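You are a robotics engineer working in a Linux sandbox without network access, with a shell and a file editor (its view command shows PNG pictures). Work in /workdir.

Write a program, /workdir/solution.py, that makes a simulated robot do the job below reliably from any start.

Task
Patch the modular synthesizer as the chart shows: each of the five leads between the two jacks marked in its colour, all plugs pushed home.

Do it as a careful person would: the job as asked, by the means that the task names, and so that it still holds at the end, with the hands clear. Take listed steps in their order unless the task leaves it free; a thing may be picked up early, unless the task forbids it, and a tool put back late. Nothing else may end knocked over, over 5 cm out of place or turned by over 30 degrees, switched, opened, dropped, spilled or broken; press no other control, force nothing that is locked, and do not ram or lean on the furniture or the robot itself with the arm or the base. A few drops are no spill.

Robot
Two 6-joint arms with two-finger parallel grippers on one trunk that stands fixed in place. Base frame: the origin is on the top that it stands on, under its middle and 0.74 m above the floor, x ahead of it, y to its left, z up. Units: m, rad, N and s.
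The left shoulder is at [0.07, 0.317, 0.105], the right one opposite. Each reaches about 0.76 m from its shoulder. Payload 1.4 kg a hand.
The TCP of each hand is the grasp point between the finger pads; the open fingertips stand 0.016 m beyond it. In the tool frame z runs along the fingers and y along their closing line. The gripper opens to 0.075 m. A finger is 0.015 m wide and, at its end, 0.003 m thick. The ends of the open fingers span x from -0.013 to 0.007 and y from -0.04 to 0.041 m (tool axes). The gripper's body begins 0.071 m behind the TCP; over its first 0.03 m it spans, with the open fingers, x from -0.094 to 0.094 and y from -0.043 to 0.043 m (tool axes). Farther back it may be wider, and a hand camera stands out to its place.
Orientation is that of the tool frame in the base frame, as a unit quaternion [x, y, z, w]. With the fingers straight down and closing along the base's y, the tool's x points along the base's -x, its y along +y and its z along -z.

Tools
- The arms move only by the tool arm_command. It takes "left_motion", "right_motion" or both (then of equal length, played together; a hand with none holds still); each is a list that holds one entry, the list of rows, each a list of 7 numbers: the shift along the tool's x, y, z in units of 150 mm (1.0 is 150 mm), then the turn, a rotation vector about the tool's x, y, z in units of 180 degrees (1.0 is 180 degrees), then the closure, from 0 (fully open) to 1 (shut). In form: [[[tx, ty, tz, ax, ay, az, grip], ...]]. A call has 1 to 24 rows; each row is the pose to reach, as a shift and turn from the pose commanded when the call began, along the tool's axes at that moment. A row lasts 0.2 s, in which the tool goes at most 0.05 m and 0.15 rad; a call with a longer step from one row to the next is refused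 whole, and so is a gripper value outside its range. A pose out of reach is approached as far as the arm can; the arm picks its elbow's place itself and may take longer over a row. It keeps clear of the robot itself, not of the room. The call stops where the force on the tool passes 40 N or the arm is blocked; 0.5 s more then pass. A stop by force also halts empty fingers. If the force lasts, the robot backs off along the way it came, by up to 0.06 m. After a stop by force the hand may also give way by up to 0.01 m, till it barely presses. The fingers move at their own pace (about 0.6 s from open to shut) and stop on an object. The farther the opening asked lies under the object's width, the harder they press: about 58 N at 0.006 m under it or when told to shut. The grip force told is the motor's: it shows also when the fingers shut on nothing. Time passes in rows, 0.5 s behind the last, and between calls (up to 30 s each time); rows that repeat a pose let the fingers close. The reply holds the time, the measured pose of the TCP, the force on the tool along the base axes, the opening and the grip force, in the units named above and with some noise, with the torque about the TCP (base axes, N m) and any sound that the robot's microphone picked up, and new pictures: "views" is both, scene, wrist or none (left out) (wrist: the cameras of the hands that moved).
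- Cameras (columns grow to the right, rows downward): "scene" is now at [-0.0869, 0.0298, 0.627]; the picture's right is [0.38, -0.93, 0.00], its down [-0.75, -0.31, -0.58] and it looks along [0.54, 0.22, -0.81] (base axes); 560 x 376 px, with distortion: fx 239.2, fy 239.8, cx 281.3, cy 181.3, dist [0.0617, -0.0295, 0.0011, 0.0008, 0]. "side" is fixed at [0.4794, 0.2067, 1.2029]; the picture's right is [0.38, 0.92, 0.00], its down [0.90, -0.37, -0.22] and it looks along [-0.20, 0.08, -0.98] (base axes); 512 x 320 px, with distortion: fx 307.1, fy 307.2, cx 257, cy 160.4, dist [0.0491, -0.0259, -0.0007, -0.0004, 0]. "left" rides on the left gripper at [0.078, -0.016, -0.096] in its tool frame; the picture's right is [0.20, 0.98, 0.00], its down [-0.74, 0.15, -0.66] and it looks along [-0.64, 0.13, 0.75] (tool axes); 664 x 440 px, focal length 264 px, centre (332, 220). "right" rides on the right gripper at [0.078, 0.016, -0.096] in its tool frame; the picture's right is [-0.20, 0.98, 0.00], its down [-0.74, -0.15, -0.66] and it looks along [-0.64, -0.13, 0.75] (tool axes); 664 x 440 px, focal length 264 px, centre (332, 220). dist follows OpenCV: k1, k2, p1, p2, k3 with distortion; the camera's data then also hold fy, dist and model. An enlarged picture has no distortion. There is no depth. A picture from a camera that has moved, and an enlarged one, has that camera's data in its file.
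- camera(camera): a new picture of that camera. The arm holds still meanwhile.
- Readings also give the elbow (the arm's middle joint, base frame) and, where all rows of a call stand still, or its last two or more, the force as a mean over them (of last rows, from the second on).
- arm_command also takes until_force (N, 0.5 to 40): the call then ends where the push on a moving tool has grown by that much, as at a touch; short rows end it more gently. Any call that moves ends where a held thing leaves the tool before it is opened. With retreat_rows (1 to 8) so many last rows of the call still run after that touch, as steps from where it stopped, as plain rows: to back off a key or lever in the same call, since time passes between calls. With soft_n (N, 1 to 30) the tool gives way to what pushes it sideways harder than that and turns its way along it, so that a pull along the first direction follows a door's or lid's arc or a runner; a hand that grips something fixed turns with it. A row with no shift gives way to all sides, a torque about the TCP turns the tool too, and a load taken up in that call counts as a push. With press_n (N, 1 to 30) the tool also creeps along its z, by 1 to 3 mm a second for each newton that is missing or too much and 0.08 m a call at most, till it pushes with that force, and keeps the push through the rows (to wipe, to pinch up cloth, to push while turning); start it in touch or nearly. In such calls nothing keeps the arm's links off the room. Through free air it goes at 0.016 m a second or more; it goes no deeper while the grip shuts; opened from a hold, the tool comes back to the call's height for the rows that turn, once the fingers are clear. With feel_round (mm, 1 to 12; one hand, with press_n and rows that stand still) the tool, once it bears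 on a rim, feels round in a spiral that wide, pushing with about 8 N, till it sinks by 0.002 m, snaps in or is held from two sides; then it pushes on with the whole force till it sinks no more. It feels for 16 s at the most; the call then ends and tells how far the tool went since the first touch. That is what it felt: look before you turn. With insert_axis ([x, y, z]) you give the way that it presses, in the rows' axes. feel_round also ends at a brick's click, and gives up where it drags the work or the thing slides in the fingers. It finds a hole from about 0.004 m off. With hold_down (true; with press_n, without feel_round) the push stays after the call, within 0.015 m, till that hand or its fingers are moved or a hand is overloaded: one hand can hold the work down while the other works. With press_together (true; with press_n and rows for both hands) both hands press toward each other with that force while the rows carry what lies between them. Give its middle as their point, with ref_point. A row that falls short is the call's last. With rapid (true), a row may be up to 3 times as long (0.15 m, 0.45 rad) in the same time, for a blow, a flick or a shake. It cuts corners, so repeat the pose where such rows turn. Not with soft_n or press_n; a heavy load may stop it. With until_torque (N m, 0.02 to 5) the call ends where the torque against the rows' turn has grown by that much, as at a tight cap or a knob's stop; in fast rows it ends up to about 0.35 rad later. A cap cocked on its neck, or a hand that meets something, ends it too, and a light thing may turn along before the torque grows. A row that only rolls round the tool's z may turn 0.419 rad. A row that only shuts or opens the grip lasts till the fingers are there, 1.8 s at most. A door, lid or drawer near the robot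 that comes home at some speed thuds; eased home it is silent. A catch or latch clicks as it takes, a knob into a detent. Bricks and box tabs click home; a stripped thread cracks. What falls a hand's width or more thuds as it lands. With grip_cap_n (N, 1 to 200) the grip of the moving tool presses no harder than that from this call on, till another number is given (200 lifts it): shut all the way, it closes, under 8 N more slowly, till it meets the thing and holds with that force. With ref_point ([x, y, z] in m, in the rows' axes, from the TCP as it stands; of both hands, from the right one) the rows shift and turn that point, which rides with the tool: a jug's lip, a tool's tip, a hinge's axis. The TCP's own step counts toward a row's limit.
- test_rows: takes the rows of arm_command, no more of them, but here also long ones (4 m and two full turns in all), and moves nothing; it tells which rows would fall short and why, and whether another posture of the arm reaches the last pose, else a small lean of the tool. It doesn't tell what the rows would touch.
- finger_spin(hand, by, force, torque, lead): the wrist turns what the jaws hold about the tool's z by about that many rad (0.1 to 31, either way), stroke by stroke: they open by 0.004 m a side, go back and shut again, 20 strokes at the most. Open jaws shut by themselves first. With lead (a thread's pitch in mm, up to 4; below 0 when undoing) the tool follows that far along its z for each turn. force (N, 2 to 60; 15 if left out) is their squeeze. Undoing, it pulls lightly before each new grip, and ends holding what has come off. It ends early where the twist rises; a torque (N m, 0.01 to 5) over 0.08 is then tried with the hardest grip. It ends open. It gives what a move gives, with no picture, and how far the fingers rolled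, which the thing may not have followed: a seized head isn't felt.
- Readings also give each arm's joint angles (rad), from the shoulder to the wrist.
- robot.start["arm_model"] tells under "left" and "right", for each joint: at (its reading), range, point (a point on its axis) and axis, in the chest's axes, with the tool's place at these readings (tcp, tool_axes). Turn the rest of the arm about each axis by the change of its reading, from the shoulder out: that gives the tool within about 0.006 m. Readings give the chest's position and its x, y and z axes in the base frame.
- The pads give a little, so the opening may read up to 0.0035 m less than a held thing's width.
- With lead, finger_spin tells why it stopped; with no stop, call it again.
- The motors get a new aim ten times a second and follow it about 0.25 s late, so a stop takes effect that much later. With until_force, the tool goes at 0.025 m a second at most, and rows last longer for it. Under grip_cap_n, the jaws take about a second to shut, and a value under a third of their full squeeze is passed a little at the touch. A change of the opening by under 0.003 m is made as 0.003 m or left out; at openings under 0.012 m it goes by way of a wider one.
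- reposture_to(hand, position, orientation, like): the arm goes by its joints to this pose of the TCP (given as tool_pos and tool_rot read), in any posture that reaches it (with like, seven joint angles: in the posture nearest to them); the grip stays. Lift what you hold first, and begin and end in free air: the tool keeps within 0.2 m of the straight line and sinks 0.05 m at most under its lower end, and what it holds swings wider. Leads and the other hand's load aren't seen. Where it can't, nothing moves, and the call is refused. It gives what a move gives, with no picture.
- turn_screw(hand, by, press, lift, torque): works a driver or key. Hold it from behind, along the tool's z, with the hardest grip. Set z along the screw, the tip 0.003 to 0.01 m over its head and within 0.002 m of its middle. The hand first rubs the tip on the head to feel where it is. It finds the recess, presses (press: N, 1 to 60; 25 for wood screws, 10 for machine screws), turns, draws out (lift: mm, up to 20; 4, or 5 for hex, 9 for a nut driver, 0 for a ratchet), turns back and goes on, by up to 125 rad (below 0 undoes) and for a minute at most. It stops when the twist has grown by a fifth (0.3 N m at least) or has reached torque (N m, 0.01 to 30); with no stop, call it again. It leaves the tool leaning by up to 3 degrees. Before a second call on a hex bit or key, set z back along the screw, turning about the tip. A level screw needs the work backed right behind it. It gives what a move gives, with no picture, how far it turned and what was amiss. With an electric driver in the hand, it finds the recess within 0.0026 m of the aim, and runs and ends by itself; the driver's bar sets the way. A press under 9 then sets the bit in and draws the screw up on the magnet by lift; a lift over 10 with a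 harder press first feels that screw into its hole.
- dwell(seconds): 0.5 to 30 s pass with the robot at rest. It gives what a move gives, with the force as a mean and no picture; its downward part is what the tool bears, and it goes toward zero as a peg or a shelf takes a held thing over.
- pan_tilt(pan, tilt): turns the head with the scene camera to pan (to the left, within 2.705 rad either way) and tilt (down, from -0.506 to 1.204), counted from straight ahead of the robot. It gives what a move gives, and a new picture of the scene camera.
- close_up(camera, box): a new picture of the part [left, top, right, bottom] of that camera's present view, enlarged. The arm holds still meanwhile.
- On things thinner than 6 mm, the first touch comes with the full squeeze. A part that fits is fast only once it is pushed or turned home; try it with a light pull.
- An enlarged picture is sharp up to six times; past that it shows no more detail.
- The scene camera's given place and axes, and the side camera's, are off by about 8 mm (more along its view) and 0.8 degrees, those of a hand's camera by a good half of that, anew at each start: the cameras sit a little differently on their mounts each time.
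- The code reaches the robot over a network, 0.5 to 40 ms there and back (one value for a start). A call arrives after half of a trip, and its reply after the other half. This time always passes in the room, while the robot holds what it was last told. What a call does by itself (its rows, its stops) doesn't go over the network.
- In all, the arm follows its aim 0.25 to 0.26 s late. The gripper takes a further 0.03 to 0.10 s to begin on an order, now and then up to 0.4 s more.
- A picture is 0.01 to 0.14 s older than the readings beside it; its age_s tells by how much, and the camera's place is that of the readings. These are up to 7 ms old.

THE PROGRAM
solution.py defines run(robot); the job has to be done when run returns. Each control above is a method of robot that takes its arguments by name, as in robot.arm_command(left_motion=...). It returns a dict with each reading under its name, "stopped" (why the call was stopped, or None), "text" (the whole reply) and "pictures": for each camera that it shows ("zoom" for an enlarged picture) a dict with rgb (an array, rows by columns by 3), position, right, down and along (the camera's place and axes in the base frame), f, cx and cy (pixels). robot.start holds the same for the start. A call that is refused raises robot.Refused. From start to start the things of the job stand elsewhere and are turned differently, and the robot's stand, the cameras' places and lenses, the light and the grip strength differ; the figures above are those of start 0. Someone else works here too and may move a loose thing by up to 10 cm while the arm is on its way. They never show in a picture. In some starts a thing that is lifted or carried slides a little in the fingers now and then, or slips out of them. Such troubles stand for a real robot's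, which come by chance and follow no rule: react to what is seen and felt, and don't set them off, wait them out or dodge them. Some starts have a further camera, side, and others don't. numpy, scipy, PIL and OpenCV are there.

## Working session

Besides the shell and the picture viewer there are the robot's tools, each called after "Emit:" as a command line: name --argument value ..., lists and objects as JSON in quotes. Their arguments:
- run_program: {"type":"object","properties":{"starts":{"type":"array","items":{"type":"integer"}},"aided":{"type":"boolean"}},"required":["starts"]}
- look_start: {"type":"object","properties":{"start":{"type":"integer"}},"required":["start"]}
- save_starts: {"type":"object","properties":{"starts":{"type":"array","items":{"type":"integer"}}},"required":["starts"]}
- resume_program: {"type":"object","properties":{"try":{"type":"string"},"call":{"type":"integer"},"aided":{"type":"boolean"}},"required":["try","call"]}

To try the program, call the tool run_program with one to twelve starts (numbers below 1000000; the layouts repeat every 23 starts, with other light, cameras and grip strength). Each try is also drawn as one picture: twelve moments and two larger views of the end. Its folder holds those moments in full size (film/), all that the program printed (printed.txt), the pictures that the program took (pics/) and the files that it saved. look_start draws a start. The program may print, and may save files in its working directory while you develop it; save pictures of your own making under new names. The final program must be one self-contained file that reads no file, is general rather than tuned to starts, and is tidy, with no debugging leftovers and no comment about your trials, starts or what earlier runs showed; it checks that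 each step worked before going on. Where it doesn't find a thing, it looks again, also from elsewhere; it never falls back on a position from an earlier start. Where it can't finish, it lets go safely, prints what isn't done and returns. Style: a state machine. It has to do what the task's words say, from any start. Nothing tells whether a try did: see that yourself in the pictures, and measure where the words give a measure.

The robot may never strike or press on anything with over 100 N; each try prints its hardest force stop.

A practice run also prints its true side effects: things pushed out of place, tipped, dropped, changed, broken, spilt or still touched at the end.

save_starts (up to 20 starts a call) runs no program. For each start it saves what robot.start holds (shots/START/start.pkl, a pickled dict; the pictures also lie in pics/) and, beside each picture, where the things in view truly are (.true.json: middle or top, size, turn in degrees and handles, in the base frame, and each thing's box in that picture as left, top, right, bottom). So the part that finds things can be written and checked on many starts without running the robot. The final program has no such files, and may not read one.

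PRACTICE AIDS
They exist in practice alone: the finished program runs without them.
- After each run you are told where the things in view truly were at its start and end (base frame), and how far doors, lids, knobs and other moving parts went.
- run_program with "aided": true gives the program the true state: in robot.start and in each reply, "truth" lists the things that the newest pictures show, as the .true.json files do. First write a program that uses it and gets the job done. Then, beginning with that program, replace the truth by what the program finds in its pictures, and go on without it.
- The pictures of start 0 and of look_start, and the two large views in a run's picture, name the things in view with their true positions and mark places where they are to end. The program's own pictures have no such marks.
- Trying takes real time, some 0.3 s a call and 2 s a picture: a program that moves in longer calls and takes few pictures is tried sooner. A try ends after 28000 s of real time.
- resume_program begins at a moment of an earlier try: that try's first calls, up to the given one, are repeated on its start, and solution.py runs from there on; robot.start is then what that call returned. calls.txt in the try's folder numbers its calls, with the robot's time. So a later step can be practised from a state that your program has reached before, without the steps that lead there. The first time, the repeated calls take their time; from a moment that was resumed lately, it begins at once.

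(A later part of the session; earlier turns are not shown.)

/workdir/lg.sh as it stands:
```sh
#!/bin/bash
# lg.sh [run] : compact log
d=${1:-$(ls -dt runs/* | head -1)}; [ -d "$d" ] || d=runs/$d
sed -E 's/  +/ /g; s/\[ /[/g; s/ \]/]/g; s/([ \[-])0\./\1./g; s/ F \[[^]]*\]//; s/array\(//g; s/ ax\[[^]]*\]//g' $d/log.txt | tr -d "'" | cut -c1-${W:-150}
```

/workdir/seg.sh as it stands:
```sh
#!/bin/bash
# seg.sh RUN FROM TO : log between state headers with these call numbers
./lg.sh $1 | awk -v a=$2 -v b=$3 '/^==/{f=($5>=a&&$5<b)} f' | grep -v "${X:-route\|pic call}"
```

View /workdir/v/a.png

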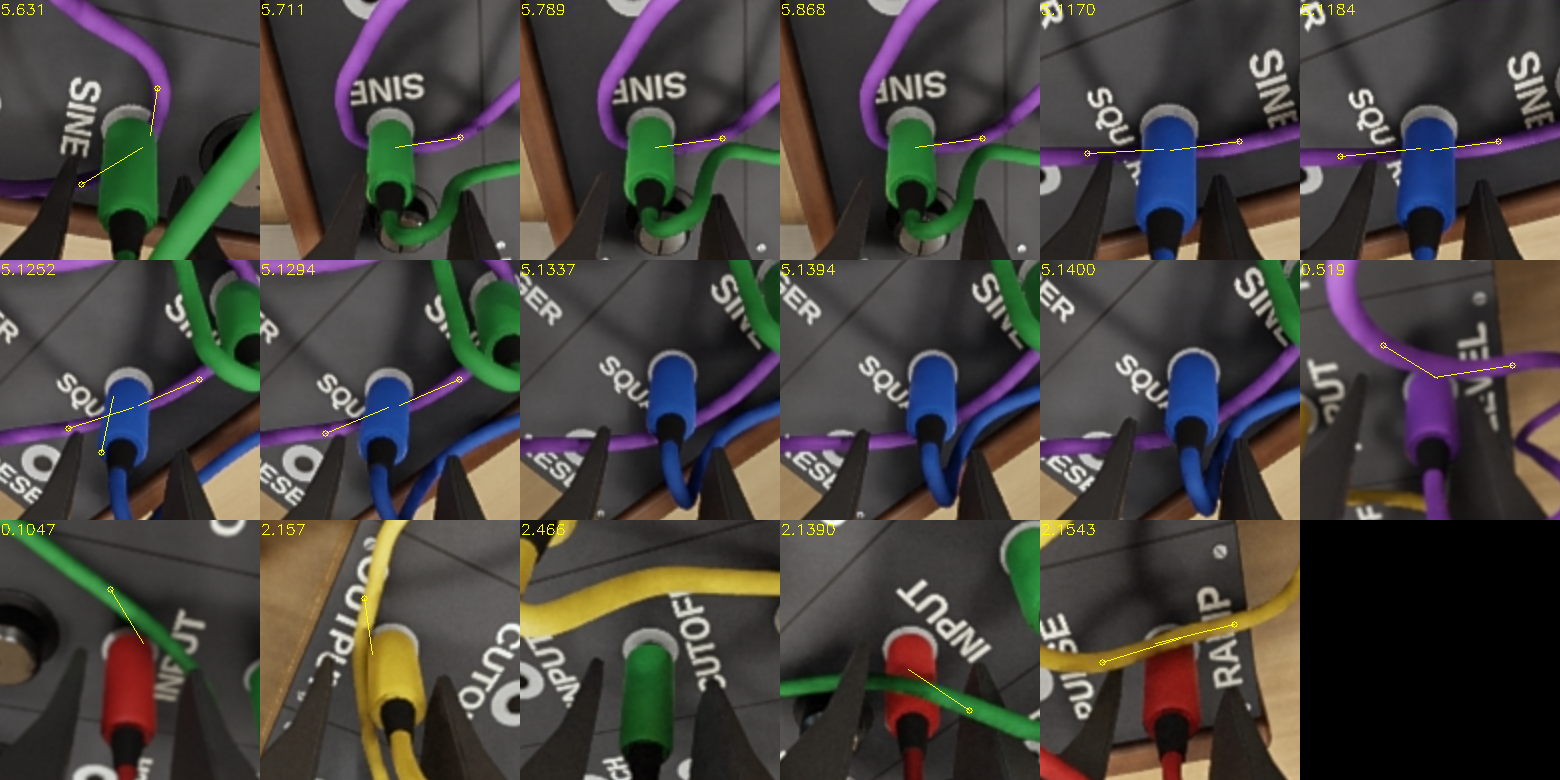

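```bash
cd /workdir; export W=120; X="route\| T t" ./seg.sh 027_start5 1322 1360 | sed 's/(b, \[.253, .23, .074\], 0)//; s/ z \[[^]]*\]//' | cut -c1-100; sed -n 60,125p src/b_panel.py
```

```text
== choose_lead blue call 1322 t1274
== revisit blue call 1322 t1274
 l t1291.7 p [.206 .172 .156] f33 err [-2.6 -. -5.3] o .0238 .1
 pic call 1334 camera left  (b, [.207, .17, .074], 0)
 panel [.2192 .2837 .0659] [. -. -11.] 1
 l t1293.1 p [.199 .164 .132] f33 err [-1.4 .1 -4.6] o .0238 .3
== check blue call 1335 t1293
 l t1293.9 p [.199 .163 .131] f33 err [-1.7 -.3 -4.7] o .0268 .2
 pic call 1337 camera left  (b, [.207, .17, .074], 0)
 panel [.2178 .2831 .066] [. -. -11.1] 1
 standing (4, 1) rise .0071 s0.07
== regrip blue call 1337 t1294
 l t1295.3 p [.197 .163 .118] f33 err [-1.1 -.3 -5.3] o .0268 .4
 l t1296.0 p [.196 .163 .119] f33 err [-1.2 -.5 -5.1] o .0268 .1
 l t1297.3 p [.198 .16 .12] f33 err [.6 -3.2 -4.1] o .0068 57.1
== check blue call 1341 t1297
 l t1298.3 p [.197 .161 .119] f33 err [-.4 -2.7 -4.8] o .0257 .0
 pic call 1343 camera left  (b, [.207, .17, .074], 0)
 panel [.2168 .2835 .0661] [. -. -11.2] 1
 standing (4, 1) rise .0161 s0.06
== regrip blue call 1343 t1298
 l t1299.9 p [.195 .164 .105] f33 err [-.4 -2.5 -.5] o .0259 .7
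 l t1300.6 p [.195 .164 .102] f33 err [-.4 -1.7 .4] o .0257 .5
 l t1301.9 p [.198 .161 .102] f33 err [2.1 -5.4 .2] o .0126 56.9
== press blue call 1347 t1302
 l t1303.7 p [.197 .16 .101] f33 err [13.3 -10.1 16.1] o .0126 56.9
 l t1304.6 p [.196 .16 .099] f33 err [19. -12.1 17.8] o .0126 56.3
 l t1305.7 p [.195 .161 .097] f33 err [25.2 -13.7 24.7] o .0126 56.9
 l t1306.9 p [.194 .161 .096] f33 err [31.9 -16.8 30.6] o .0126 57.1
 l t1308.0 p [.193 .16 .096] f33 err [38.2 -20. 36.] o .0126 56.8
HITCH row 3 : the force on the tool passed its limit at 42 N (the readings are from after the stop);
== recover blue call 1353 t1309
 l t1311.0 p [.2 .157 .102] f33 err [1.8 -2.2 .7] o .0324 .0
== lift_clear blue call 1354 t1311
 pic call 1360 close_up scene  (b, [.207, .17, .074], 0)
        if abs(fit[2] - RING_RADIUS) > 0.0012:
            return centre, 0.0
        centre, share = centre + [fit[0], fit[1], 0.0], used.mean()
    return centre, share


def search_panel(view, guess, jacks, reach, turn):
    """Slide and turn the pattern of these jacks over the picture, about the guess, till it sits on the most rings."""
    step, places = 0.001, np.array([jack_place(jack) for jack in jacks])
    xs = np.arange(-ROW_PITCH - reach - 0.04, ROW_PITCH + reach + 0.04, step)
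    ys = np.arange(-2 * COLUMN_PITCH - reach - 0.03, 2 * COLUMN_PITCH + reach + 0.03, step)
    response = ring_response(view, whiteness(view), guess, xs, ys)
    spread = ndimage.gaussian_filter(ndimage.maximum_filter(response ** 2, 7), 2)
    n = int(reach / step)
    best = (0.0, guess)
    for angle in np.arange(-turn, turn + 1e-6, np.radians(1.5)):
        R = exp_rot(UP * angle)
        cells = np.round(((places @ R.T)[:, :2] - [xs[0], ys[0]]) / step).astype(int)
        padded = np.pad(spread, n)
        votes = sum(padded[i:i + 2 * n + 1, j:j + 2 * n + 1] for i, j in cells)
        i, j = np.unravel_index(votes.argmax(), votes.shape)
        if votes[i, j] > best[0]:
            best = (votes[i, j], guess * Pose([(i - n) * step, (j - n) * step, 0], R))
    return best[1]


def fit_panel(view, guess, jacks, tilt_doubt):
    """The panel's pose from these jacks' rings near their guessed places; also the jacks whose rings were seen."""
    white, panel, seen = whiteness(view), guess, {}
    for window in (0.011, 0.005, 0.002):
        offsets = np.arange(-window - 0.012, window + 0.0121, 0.001)
        found = {}
        for jack in jacks:
            place = jack_place(jack)
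            if not view.inside(view.project(panel.out(place)), 4):
                continue
            response = ring_response(view, white, panel, place[0] + offsets, place[1] + offsets)[12:-12, 12:-12]
            i, j = np.unravel_index(response.argmax(), response.shape)
            if response[i, j] > 0.1:
                centre, share = ring_centre(view, white, panel, place + [offsets[12 + i], offsets[12 + j], 0])
                if share > 0.45:
                    found[jack] = (view.project(panel.out(centre)), share)
        if not found:
            return guess, {}
        places = np.array([jack_place(jack) for jack in found])
        pixels = np.array([pixel for pixel, _ in found.values()])
        shares = np.array([share for _, share in found.values()])

        def moved(x):
            return guess * Pose(x[:3], exp_rot(x[3:]))

        def misses(x):
            return (view.on_plane(pixels, moved(x)) - places)[:, :2]

        def residuals(x):
            doubts = [0.02, 0.02, 0.01, tilt_doubt, tilt_doubt, 0.1]
            return np.r_[(misses(x) * shares[:, None]).ravel() / 0.0003, x / doubts]

        x = least_squares(residuals, np.zeros(6), loss="soft_l1", x_scale=0.01).x
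        x = least_squares(residuals, x, loss="cauchy", f_scale=2.0, x_scale=0.01).x
        panel = moved(x)
        seen = {jack: found[jack][1] for jack, miss in zip(found, np.linalg.norm(misses(x), axis=1)) if miss < 0.001}
    return (panel, seen) if seen else (guess, {})
```

```bash
cd /workdir; ls; wc -l src/*.py; cat build.sh res.sh; nproc
```

```text
__pycache__
build.sh
dbg.py
dev.py
exp
kin.py
lg.sh
lib0.py
mont.py
pic.py
pics
piv.py
prs.py
res.sh
runs
seg.sh
shots
solution.py
src
src_021
src_027
src_old
st.sh
start0
t1.py
t10.py
t11.py
t12.py
t13.py
t14.py
t15.py
t16.py
t17.py
t18.py
t19.py
t2.py
t20.py
t21.py
t22.py
t23.py
t24.py
t3.py
t4.py
t5.py
t6.py
t7.py
t8.py
t9.py
tl.sh
util.py
v
  125 src/a_geom.py
  122 src/b_panel.py
  375 src/c_plug.py
   41 src/d_chart.py
  234 src/e_arm.py
  197 src/f_room.py
  246 src/g_plan.py
  594 src/h_job.py
 1934 total
#!/bin/bash
# build.sh [exp]  -> solution.py
cd /workdir
if [ -n "$1" ]; then cat src/*.py dbg.py exp/$1.py > solution.py; else cat src/*.py > solution.py; fi
python3 -m py_compile solution.py
#!/bin/bash
# res.sh RUN CALL EXP : build solution.py that resumes from a snapshot (variable BLOB)
cd /workdir
cat src/*.py dbg.py > solution.py
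python3 -c "
import glob,zlib,base64
f=sorted(glob.glob('runs/$1/state_$2_*.pkl'),key=lambda f:__import__('os').path.getmtime(f))[-1]; import sys; print(f,file=sys.stderr)
print('BLOB=%r'%base64.b64encode(zlib.compress(open(f,'rb').read())))" >> solution.py
cat exp/$3.py >> solution.py
python3 -m py_compile solution.py
2
```

```bash
cd /workdir; cat src/h_job.py | head -520
```

```text
# ------------------------------------------------------------------ the job

ORDER = ["yellow", "purple", "green", "blue", "red"]
HOME_RISE, SNAG_LAG, STUCK_LAG, CLEAR_HEIGHT = 0.0017, 0.012, 0.013, 0.21
MOST_STEPS, MOST_HITCHES, MOST_SETBACKS = 1500, 12, 40
# Places round the synthesizer to look at, in the panel's frame.
SPOTS = [(0.14, 0.34), (0.06, 0.23), (0.06, -0.23), (0.12, -0.40), (0.2, 0.48), (-0.1, 0.28), (-0.1, -0.28)]
# Ways out from under a cord: a move towards the camera's side (m), a lean that way and a turn (degrees).
SHEDS = [(0.10, 25, 0), (-0.10, -35, 0), (0.03, 10, 70), (0.03, 10, -70), (-0.06, -35, 50), (-0.06, -35, -50)]


def post(arm, direction, reach, height, tilt):
    """A pose with the hand stretched out from its arm's foot, tipped outwards by `tilt` degrees."""
    return Pose(arm.kin.base + reach * heading(direction) + UP * height, hand_rot(direction + np.pi, -np.radians(tilt)))


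def plumb_line(arm, heights):
    """The poses within reach at these heights over the arm's aim."""
    return [pose for pose in (arm.kin.eased(arm.aim.shifted(UP * height)) for height in heights) if pose]


class Job:
    """The state machine. Each state is a method that returns the next state, or None at the end."""

    def __init__(self, robot):
        self.robot, self.head = robot, Head(robot)
        self.left, self.right = Arm(robot, "left"), Arm(robot, "right")
        self.room = Room([self.left, self.right])
        self.rest = {self.left: post(self.left, 1.52, 0.36, 0.18, 17), self.right: post(self.right, -0.26, 0.22, 0.22, 20)}
        self.marked, self.whereabouts, self.home = {}, {}, set()
        self.hitches, self.tries, self.setbacks, self.snags = Counter(), Counter(), 0, 0
        self.clutter, self.eyes = np.zeros((0, 3)), []
        self.arm, self.to_insert, self.pinch_at = self.left, False, PINCH_AT
        self.colour = self.jack = self.plug = self.grip = self.held = self.cord = None
        self.panel = self.head_panel = self.stance = None
        self.depth, self.farther = 0.0, np.zeros(3)
        self.sighted, self.in_doubt, self.inspected = False, False, True

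    # -- helpers

    def attempt(self, step, most):
        """Count a try at a step for the present plug."""
        self.tries[step] += 1
        if self.tries[step] > most:
            raise Hitch(f"too many tries to {step}")

    def holding(self):
        thinnest = 0.0100 if self.pinch_at == PINCH_AT else 0.0006
        return self.arm.jaws == 0 and thinnest < self.arm.opening < 0.0165

    def seated_ends(self):
        return [jack for jack in self.marked[self.colour] if jack in self.room.seated]

    def cord_in_front(self):
        """Whether the cord has to lie on the camera's side; behind the fingers, one that runs sideways jams the swing."""
        return bool(self.seated_ends() or self.tries["jammed"])

    def proceed(self, arm, path):
        """Follow a path in stretches, the shortest among the cords; back off where something holds the hand back."""
        laden = self.held is not None and arm is self.arm
        path, k = [arm.aim] + path, 1
        while k < len(path):
            free = takewhile(lambda pose: not self.room.may_hook(arm, pose), path[k - 1:k + (3 if laden else 8)])
            end = k + max(len(list(free)) - 1, 1)
            arm.follow(path[k:end], step=0.045, turn=0.145)
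            if np.linalg.norm(arm.pose.p - arm.aim.p) > SNAG_LAG:
                arm.follow(path[max(k - 3, 0):end][::-1], step=0.045, turn=0.145)
                if np.linalg.norm(arm.pose.p - arm.aim.p) > SNAG_LAG:
                    arm.settle()
                raise Snag(arm)
            if laden:
                self.cord = self.cord.moved(arm.aim)
            k = end

    def travel(self, arm, goal):
        laden = self.held is not None and arm is self.arm
        path = goal and self.room.route(arm, goal, *((self.held, self.cord) if laden else ()))[0]
        if not path:
            raise Hitch("no way there")
        self.proceed(arm, path)
        if np.linalg.norm(arm.pose.p - goal.p) > 0.025:
            raise Hitch("the arm did not get there")

    def make_way(self, arm):
        """Take the other arm out of this one's way."""
        if arm is self.left and np.linalg.norm(self.right.aim.p - self.rest[self.right].p) > 0.03:
            self.travel(self.right, self.rest[self.right])
        if arm is self.right and (self.left.aim.p[1] < 0.25 or self.left.aim.p[2] < 0.15):
            self.travel(self.left, post(self.left, 0.3, 0.24, 0.27, 30))

    def go_to_rest(self):
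        for arm in (self.right, self.left):
            self.travel(arm, self.rest[arm])

    def touch_down(self, arm, distance):
        """Go along the fingers till their tips bear, about `distance` ahead."""
        ahead = arm.pose.R[:, 2]
        arm.shift(ahead * (distance + 0.004), step=0.008)
        for _ in range(4):
            if arm.lag(ahead) > 0.0045:
                break
            arm.shift(ahead * 0.003)
        preload = 0.0025 + (WORK_OPENING / 2 - BARREL_RADIUS) * abs(arm.pose.R[2, 1])
        arm.shift(ahead * (preload - arm.lag(ahead)))

    def lean_on(self, arm, push, lag, most):
        """Creep along `push` till the hand trails its command by `lag`; tells how far that was."""
        gone = 0.0
        while arm.lag(push) < lag and gone < most:
            step = float(np.clip(lag + 0.001 - arm.lag(push), 0.003, 0.007))
            arm.shift(push * step, step=0.005)
            gone += step
        return gone

    def swing(self, pivot, wanted):
        """Push the lightly held plug through its swing, as far as it goes with ease."""
        arm, beyond = self.left, 0.002
        arm.go(pivot.pose(0, beyond), step=0.008)
        if pivot.slant > 1.05:
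            beyond += self.lean_on(arm, pivot.push, 0.007, 0.02) - 0.003
        for shares in ((0.1, 0.2, 0.3), (0.4, 0.5), (0.6, 0.7), (0.8, 0.9), (1.0,)):
            if arm.lag(pivot.push) > STUCK_LAG:
                return
            arm.follow([pivot.pose(share, beyond) for share in shares], step=0.007, turn=0.06)
        for _ in range(3):
            self.held = plug_in_hand(self.colour, wanted + 0.1 * pivot.sign, pivot.pinch, pivot.length)
            self.measure_held()
            short = pivot.sign * (pitch_in_hand(self.held) - wanted)
            if short < 0.06 or arm.lag(pivot.push) > STUCK_LAG + 0.004 * (short < 0.3):
                return
            arm.shift(pivot.push * min(short * pivot.length, 0.012), step=0.005)

    def push(self, rest, sunk, force):
        """Push the held plug down its jack, `sunk` below the command `rest`; tells how far below that it is then."""
        arm, down, point = self.left, -self.panel.R[:, 2], self.held.middle
        arm.go(arm.kin.loaded(rest.shifted(down * sunk), point, force * down), step=0.004, turn=0.04)
        return (arm.pose.out(point) - rest.out(point)) @ down - UNREAD_FLEX * arm.lag(down, point)

    def measure_held(self):
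        """See how the plug sits in the hand. `farther` corrects its distance from the camera, where a picture tells least."""
        arm = self.left
        if not self.holding():
            raise Hitch("the plug has left the fingers")
        view = arm.look(arm.pose.out(self.held.point(0.040)), 3.6)
        view.pose = arm.mount
        held = held_plug(view, self.held.shifted(-self.farther))
        if held.score < 0.4:
            raise Hitch("no plug seen in the hand")
        self.held = held.shifted(self.farther)

    def measure_panel(self, reach=0.0):
        """Find the panel in the left hand's picture; `reach` is how far it may be from where it was seen last."""
        view, jacks = self.left.look(), self.room.free_jacks()
        guess = search_panel(view, self.panel, jacks, reach, 0.15) if reach else self.panel
        panel, seen = fit_panel(view, guess, jacks, 0.1 if reach else 0.02)
        if seen:
            self.panel = panel
        elif reach:
            raise Hitch("the jacks are not seen")
        return view

    def tip_over_jack(self):
        return self.panel.into(self.left.pose.out(self.held.tip)) - jack_place(self.jack)

    def has_entered(self):
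        """Look whether the held plug's tip is down in its jack, and note it if so."""
        self.measure_panel()
        *aside, height = self.tip_over_jack()
        if height < -0.0055 and np.hypot(*aside) < 0.008:
            self.room.seated[self.jack], self.depth = self.colour, -height
        return self.jack in self.room.seated

    def choose_grip(self, plugs, present=None):
        """Choose a plug, a hand and a grip, to put it in or else to move it; tells whether there is any."""
        best, detour = (np.inf,), 1.0 + self.tries["move the plug"]
        ways = [(self.left, 3.0 * self.cord_in_front(), PINCH_AT, 0.0)]
        ways += [(arm, None, at, detour + 1.2 * (at == CORD_AT)) for at in (PINCH_AT, CORD_AT) for arm in self.room.arms]
        for (arm, forwards, at, extra), plug in product(ways, plugs):
            cost = extra + 2 * (1 - plug.score) + 0.3 * (present is not None and (arm, at) != (self.arm, self.pinch_at))
            cost += 0.4 * self.tries[arm.side, at]
            effort, grip = best_grip(self.room, arm, plug.point(at), plug.axis, forwards,
                                     present if arm is self.arm else None, best[0] - cost)
            if grip:
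                best = (cost + effort, plug, arm, forwards is not None, at, grip)
        if len(best) > 1:
            self.plug, self.arm, self.to_insert, self.pinch_at, self.grip = best[1:]
            self.whereabouts[self.colour] = self.plug.middle
        return len(best) > 1

    def views(self):
        """Pictures of the table, first of where the present lead is likely to be, each with the area that it shows."""
        room, likely = self.room, self.whereabouts.get(self.colour)
        right_side = room.panel.out([0.06, -0.33, -PANEL_Z])
        if likely is None or room.panel.into(likely)[1] < -CASE_Y:
            self.make_way(self.left)
            yield self.head.look(right_side, 0.26), right_side, 0.32
        spots = [room.panel.out([x, y, -PANEL_Z]) for x, y in SPOTS]
        if likely is not None:
            spots = [likely, likely] + sorted(spots, key=lambda spot: np.linalg.norm(spot - likely))
        for spot in spots:
            arm = self.left if self.left.kin.radius(spot) < self.right.kin.radius(spot) + 0.1 else self.right
            self.make_way(arm)
            pose = lookout(room, arm, spot, self.eyes)
            if pose:
                self.travel(arm, pose)
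                self.eyes.append(pose.out(arm.mount.p))
                yield arm.look(spot, 1.1), spot, 0.2
        self.go_to_rest()
        for centre, radius in ((room.panel.p, 0.2), (right_side, 0.3)):
            yield self.head.look(centre, radius), centre, radius + 0.05

    # -- states

    def survey(self):
        """Find the synthesizer and read the chart; if that fails, with the left arm elsewhere and in a wider view."""
        self.go_to_rest()
        for aside, radius in ((0.0, 0.26), (0.0, 0.36), (0.13, 0.3), (-0.13, 0.3)):
            view, guess = self.head.look([0.28, 0.26 + aside, 0.09], radius), Pose([0.21, 0.26 + aside, PANEL_Z], np.eye(3))
            panel, seen = fit_panel(view, search_panel(view, guess, JACKS, 0.13, 0.25), JACKS, 0.01)
            reading = read_chart(view, panel) if len(seen) >= 13 else None
            if reading:
                lift = UP * (PANEL_Z - panel.p[2])
                self.head_panel, self.room.panel = panel, Pose(panel.p + lift, exp_rot(UP * bearing(panel.R[:, 0])))
                self.room.chart, self.marked = reading[0].shifted(lift), reading[1]
                return self.choose_lead
            self.travel(self.left, post(self.left, 1.75, 0.42, 0.14, 20))
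        return self.finish

    def choose_lead(self):
        if not self.marked:
            return self.survey
        self.tries.clear()
        leads = [colour for colour in ORDER
                 if self.hitches[colour] < MOST_HITCHES and not self.home.issuperset(self.marked[colour])]
        if self.in_doubt or not leads and not self.inspected:
            return self.inspect
        if not leads:
            return self.finish
        self.colour, self.inspected = min(leads, key=lambda colour: self.hitches[colour] // 5), False
        self.jack = next((jack for jack in self.seated_ends() if jack not in self.home), None)
        return self.revisit if self.jack else self.search

    def search(self):
        self.attempt("find the plug", 6)
        for view, centre, half in self.views():
            if self.choose_grip(self.room.loose_plugs(view, self.colour, centre, half)[:2]):
                self.clutter = self.room.clutter(view, self.colour)
                return self.approach
        self.hitches[self.colour] += 2
        raise Hitch("no plug found that can be taken")

    def approach(self):
        """Come down over the plug, looking again at each stage."""
        self.attempt("reach the plug", 10)
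        arm = self.arm
        self.make_way(arm)
        arm.jaws = WORK_OPENING
        self.travel(arm, hover_pose(arm, self.grip))
        for zoom, half, within in ((1.5, 0.09, 0.13), (2.0, 0.04, 0.02)):
            before, place = self.grip, self.plug.middle
            plugs = self.room.loose_plugs(arm.look(place, zoom), self.colour, place, half, self.plug)
            found = self.choose_grip([plug for plug in plugs if np.linalg.norm(plug.middle - place) < within][:2], before.R)
            if not found or self.arm is not arm or turn_between(before.R, self.grip.R) > 0.6 \
                    or np.linalg.norm(before.p - self.grip.p) > 0.06:
                arm.go(hover_pose(arm, before))
                return self.approach if found else self.search
            arm.go(backed(self.grip, LOW))
        arm.go(arm.corrected(backed(self.grip, LOW)))
        return self.take

    def take(self):
        arm, self.snags, self.farther = self.arm, 0, np.zeros(3)
        if afloat(self.room, self.plug.point(self.pinch_at)):
            arm.shift(LOW * arm.pose.R[:, 2], step=0.008)
        else:
            self.touch_down(arm, LOW)
        arm.set_jaws(0.0, hold=2, grip_cap_n=200)
        if not self.holding():
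            self.tries[arm.side, self.pinch_at] += 1
            arm.set_jaws(WORK_OPENING)
            arm.follow([backed(self.grip, LOW), hover_pose(arm, self.grip)])
            return self.approach
        self.held = plug_in_hand(self.colour, pitch_in_hand(self.plug.moved(self.grip.inverse())), PINCH, self.pinch_at)
        seated = self.seated_ends()
        end = self.room.jack_point(seated[0], PLUG_LENGTH - SHAFT_LENGTH) if seated else self.plug.point(0.15)
        self.cord = Cord(arm.kin, arm.aim, end, bool(seated), wrap(bearing(-self.plug.axis) - bearing(end - arm.aim.p)))
        self.proceed(arm, [backed(self.grip, LOW), hover_pose(arm, self.grip)])
        if not self.holding():
            raise Hitch("the plug has left the fingers")
        return self.choose_jack if self.to_insert else self.lay_down

    def lay_down(self):
        """Put the held plug on the table, where the left hand can take it afresh."""
        self.attempt("move the plug", 4)
        arm = self.arm
        drop = best_drop(self.room, arm, self.held, self.cord, self.clutter, self.cord_in_front())
        if drop is None:
            raise Hitch("no place to lay the plug")
        plug = self.held.moved(drop)
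        self.travel(arm, hover_pose(arm, drop))
        self.whereabouts[self.colour] = plug.middle
        arm.follow([backed(drop, LOW), drop], step=0.012)
        arm.set_jaws(WORK_OPENING)
        self.held = None
        arm.follow([backed(drop, LOW), hover_pose(arm, drop)])
        if self.in_doubt:
            return self.lift_clear
        self.make_way(self.left)
        plug = Plug(self.colour, plug.middle * [1, 1, 0] + UP * BARREL_RADIUS, heading(bearing(plug.axis)), 1.0)
        return self.approach if self.choose_grip([plug]) else self.search

    def choose_jack(self):
        """The first plug of a lead goes where it leaves the second one near the case, with cord to spare."""
        side = np.sign(self.room.panel.into(self.plug.middle)[1])
        free = [jack for jack in self.marked[self.colour] if jack not in self.room.seated]
        self.jack = min(free, key=lambda jack: abs(CASE_Y - side * jack_place(jack)[1] - 0.11))
        self.measure_held()
        return self.turn_plug

    def turn_plug(self):
        """Swing the plug in the fingers, against a side of the case, till it points along them."""
        arm, room, swings = self.left, self.room, self.tries["turn the plug"]
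        wanted = np.radians(np.interp(arm.kin.radius(room.jack_point(self.jack)), [0.10, 0.15], [-2, 7]))
        if -0.25 < pitch_in_hand(self.held) < 0.5:
            ideal = plug_in_hand(self.colour, wanted, pinch_on(self.held), np.linalg.norm(self.held.tip - pinch_on(self.held)))
            (least, _), (cost, self.stance) = (best_stance(room, arm, held, self.cord, self.jack) for held in (ideal, self.held))
            if cost < least + 0.3 * max(swings, 1):
                return self.carry
        if swings > self.tries["jammed"] and pitch_in_hand(self.held) > 0.4:
            self.tries["jammed"] = swings
            return self.lay_down
        self.attempt("turn the plug", 5)
        pivot = best_pivot(room, arm, self.held, self.cord, wanted)
        if pivot is None:
            raise Hitch("no room to turn the plug")
        self.travel(arm, pivot.pose(0, -0.022))
        arm.set_jaws(0.0, grip_cap_n=2)
        self.swing(pivot, wanted)
        arm.set_jaws(0.0, hold=1, grip_cap_n=200)
        arm.shift(-pivot.push * (arm.lag(pivot.push) + 0.025), step=0.015)
        self.held = plug_in_hand(self.colour, wanted + 0.1 * pivot.sign, pivot.pinch, pivot.length)
        self.measure_held()
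        return self.turn_plug

    def carry(self):
        arm, room = self.left, self.room
        self.panel, height = room.panel, 0.06 if room.seated else 0.035
        self.travel(arm, arm.kin.eased(upright_pose(room.panel, self.held, self.stance, self.jack, height), 0.03))
        arm.go(entry_pose(arm, room.panel, self.held, self.stance, self.jack, 0.02)[0], step=0.015)
        return self.take_aim

    def take_aim(self):
        """Over the jack, see where the plug sits in the hand and where the panel lies under it."""
        self.attempt("meet the jack", 5)
        pitch = pitch_in_hand(self.held)
        self.measure_held()
        if abs(pitch_in_hand(self.held) - pitch) > 0.14:
            self.proceed(self.left, plumb_line(self.left, (0.02, 0.04)))
            return self.turn_plug
        self.measure_panel(0.025)
        return self.align

    def align(self):
        """Bring the tip just over the jack, by the hand's camera."""
        arm, arm.snapped = self.left, False
        for height in (0.012, 0.008) + (0.0055,) * 5:
            arm.go(arm.corrected(entry_pose(arm, self.panel, self.held, self.stance, self.jack, height)[0]))
            touching = arm.lag(-UP) > 0.007
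            if height < 0.006 or touching:
                self.measure_panel()
                miss = np.hypot(*self.tip_over_jack()[:2])
                if miss < 0.0008 or touching:
                    break
        return self.enter if miss < 0.0025 else self.back_off

    def enter(self):
        """Feed the tip into the jack, as far as it goes with a light push."""
        arm, down = self.left, -self.panel.R[:, 2]
        arm.go(arm.corrected(entry_pose(arm, self.panel, self.held, self.stance, self.jack, -ENTRY_DEPTH)[0]), step=0.003)
        rest = arm.aim.shifted(-down * arm.lag(down, self.held.middle))
        if self.tip_over_jack()[2] < -0.003:
            self.push(rest, self.push(rest, 0.002, ENTRY_FORCE), 1.0)
        else:
            arm.go(rest, step=0.004)
        if self.has_entered():
            return self.check
        height, eye = self.tip_over_jack()[2], self.panel.into(arm.pose.out(arm.mount.p))[2]
        if abs(height) < 0.0055:
            change = (self.held.tip - arm.mount.p) * height / (eye - height)
            self.held, self.farther = self.held.shifted(change), self.farther + change
        return self.feel

    def feel(self):
        """Let the tip, which bears on the jack's rim, feel round for the hole."""
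        arm = self.left
        with suppress(Hitch):
            arm.go(arm.aim, hold=2, press_n=ENTRY_FORCE, feel_round=4 + self.tries["meet the jack"],
                   insert_axis=[float(v) for v in -self.panel.R[:, 2] @ arm.aim.R])
        arm.settle()
        return self.check if self.has_entered() else self.back_off

    def back_off(self):
        """Lift the tip off the panel for a new try; if it does not come up, it is in the jack after all."""
        arm, start = self.left, self.left.pose
        arm.go(start.shifted(0.006 * self.panel.R[:, 2]), step=0.004)
        if arm.lag(UP) > 0.0045 and np.hypot(*self.tip_over_jack()[:2]) < 0.005:
            arm.go(start)
            self.room.seated[self.jack], self.depth = self.colour, 0.009
            return self.check
        arm.follow([start.shifted(0.012 * self.panel.R[:, 2]),
                    entry_pose(arm, self.panel, self.held, self.stance, self.jack, 0.02)[0]], step=0.008)
        return self.take_aim

    def revisit(self):
        """Come down over a plug that stands in its jack but is not home."""
        arm, room = self.left, self.room
        self.arm, self.pinch_at, self.panel, self.depth, arm.snapped = arm, PINCH_AT, room.panel, ENTRY_DEPTH, False
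        facings = arm.kin.outward(room.jack_point(self.jack)) + np.radians(np.arange(75, 286, 15))
        holds = press_holds(room, arm, room.panel, plug_in_hand(self.colour, 0.0), facings, self.jack)
        if not holds:
            raise Hitch("the jack is out of reach")
        _, hold, R = cheapest(holds)
        self.make_way(arm)
        arm.jaws = REGRIP_OPENING
        self.travel(arm, arm.kin.eased(upright_pose(room.panel, hold, R, self.jack, 0.06), 0.03))
        arm.go(entry_pose(arm, room.panel, hold, R, self.jack, 0.03)[0], step=0.015)
        self.measure_panel(0.025)
        arm.go(arm.corrected(entry_pose(arm, self.panel, hold, R, self.jack, 0.0)[0]), step=0.008)
        self.held = hold
        return self.check

    def check(self):
        """Open the fingers, so that the plug stands free in its jack, and see whether it is home."""
        arm = self.left
        arm.set_jaws(REGRIP_OPENING + 0.002)
        plug = standing_plug(self.measure_panel(), self.colour, self.panel, self.jack)
        self.sighted = plug.score > 0.4
        if self.sighted:
            self.depth = min(SHAFT_LENGTH - plug.rise, SHAFT_LENGTH)
        if arm.snapped and not (self.sighted and plug.rise > 2 * HOME_RISE) \
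                or self.sighted and plug.rise < HOME_RISE and self.tries["press the plug home"]:
            return self.withdraw
        return self.regrip

    def regrip(self):
        """Take the standing plug anew, so that the fingers do not jam it in the jack."""
        arm, room = self.left, self.room
        self.attempt("press the plug home", 5)
        facings = bearing(arm.pose.R[:, 0]) + np.radians(np.arange(-24, 25, 8))
        holds = [(cost + turn_between(R, arm.pose.R), hold, R)
                 for cost, hold, R in press_holds(room, arm, self.panel, self.held, facings, self.jack)]
        if not holds:
            raise Hitch("no room to press the plug")
        holds.sort(key=lambda option: option[0])
        for _, hold, R in holds[:12] + holds[:1]:
            if arm.reaches([pressing_pose(arm, self.panel, hold, R, self.jack, SHAFT_LENGTH, FULL_FORCE)]):
                break
        self.held = hold
        target = upright_pose(self.panel, hold, R, self.jack, -self.depth)
        arm.go(arm.corrected(target), step=0.006, turn=0.06)
        arm.go(arm.corrected(target))
        arm.set_jaws(0.0, hold=2)
        if self.holding():
            return self.press
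        if self.depth == SHAFT_LENGTH and not self.sighted:
            del room.seated[self.jack]
            raise Hitch("the plug has left the jack")
        self.depth = SHAFT_LENGTH
        return self.check

    def press(self):
        """Push straight down the jack, harder and harder, till the plug snaps home."""
        arm, arm.snapped = self.left, False
        rest, sunk, force, most = arm.aim, 0.0, ENTRY_FORCE, min(FULL_FORCE + 3 * self.tries["press the plug home"], 38)
        for _ in range(14):
            before, done = sunk, arm.snapped
            sunk = self.push(rest, sunk + 0.002, force)
            if done or force >= most and sunk - before < 0.001 or self.depth + sunk > SHAFT_LENGTH + 0.008:
                break
            force = max(force, 18.0) if arm.snapped else min(force + 5.0 * (sunk - before < 0.003), most)
        self.depth = min(self.depth + self.push(rest, sunk, 2.0), SHAFT_LENGTH)
        return self.check

    def withdraw(self):
        """Note the plug as home, and where the panel lies as the left arm reckons it."""
        room, level = self.room, least_rot(self.panel.R[:, 2], UP)
        place = self.left.pose.p + level @ (self.panel.p - self.left.pose.p)
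        shift = (place - room.panel.p) * [1, 1, 0] / (1 + len(room.seated)) * 1.5
        room.panel, room.chart = room.panel.shifted(shift), room.chart.shifted(shift)
        self.home.add(self.jack)
        self.held, self.setbacks, self.eyes = None, 0, []
        side = np.sign(room.panel.into(self.whereabouts.get(self.colour, room.panel.p))[1])
        self.whereabouts[self.colour] = room.panel.out([0.07, side * (CASE_Y + 0.07), -PANEL_Z])
        return self.lift_clear

    def lift_clear(self):
        """Raise the empty hand over the cords."""
        self.proceed(self.arm, plumb_line(self.arm, np.arange(0.02, CLEAR_HEIGHT + 0.01 - self.arm.aim.p[2], 0.02)))
        return self.choose_lead

    def shed(self):
        """Slip the hand out from under a cord that lies over it: sink, tip and move aside."""
        arm = self.arm
        ahead, lean, turn = SHEDS[self.snags % len(SHEDS)]
        self.snags += 1
        start, facing = arm.kin.eased(arm.aim, 0.0) or arm.pose, bearing(arm.aim.R[:, 0])
        for share in (1.0, 0.7, 0.4):
            place = (start.p + share * ahead * heading(facing)) * [1, 1, 0] + 0.145 * UP
            goal = arm.kin.eased(Pose(place, hand_rot(facing + share * np.radians(turn), share * np.radians(lean))))
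            if goal and self.room.clearance(arm, goal, arm.jaws) > 0.005:
                self.proceed(arm, arm.kin.sweep([start, goal]))
                break
        return self.lift_clear

    def recover(self):
        """After a hitch: lay a held plug on the table or, failing that, on what is below it; open the fingers."""
        arm = self.arm
        if self.held is not None and self.holding() and self.jack not in self.room.seated:
```

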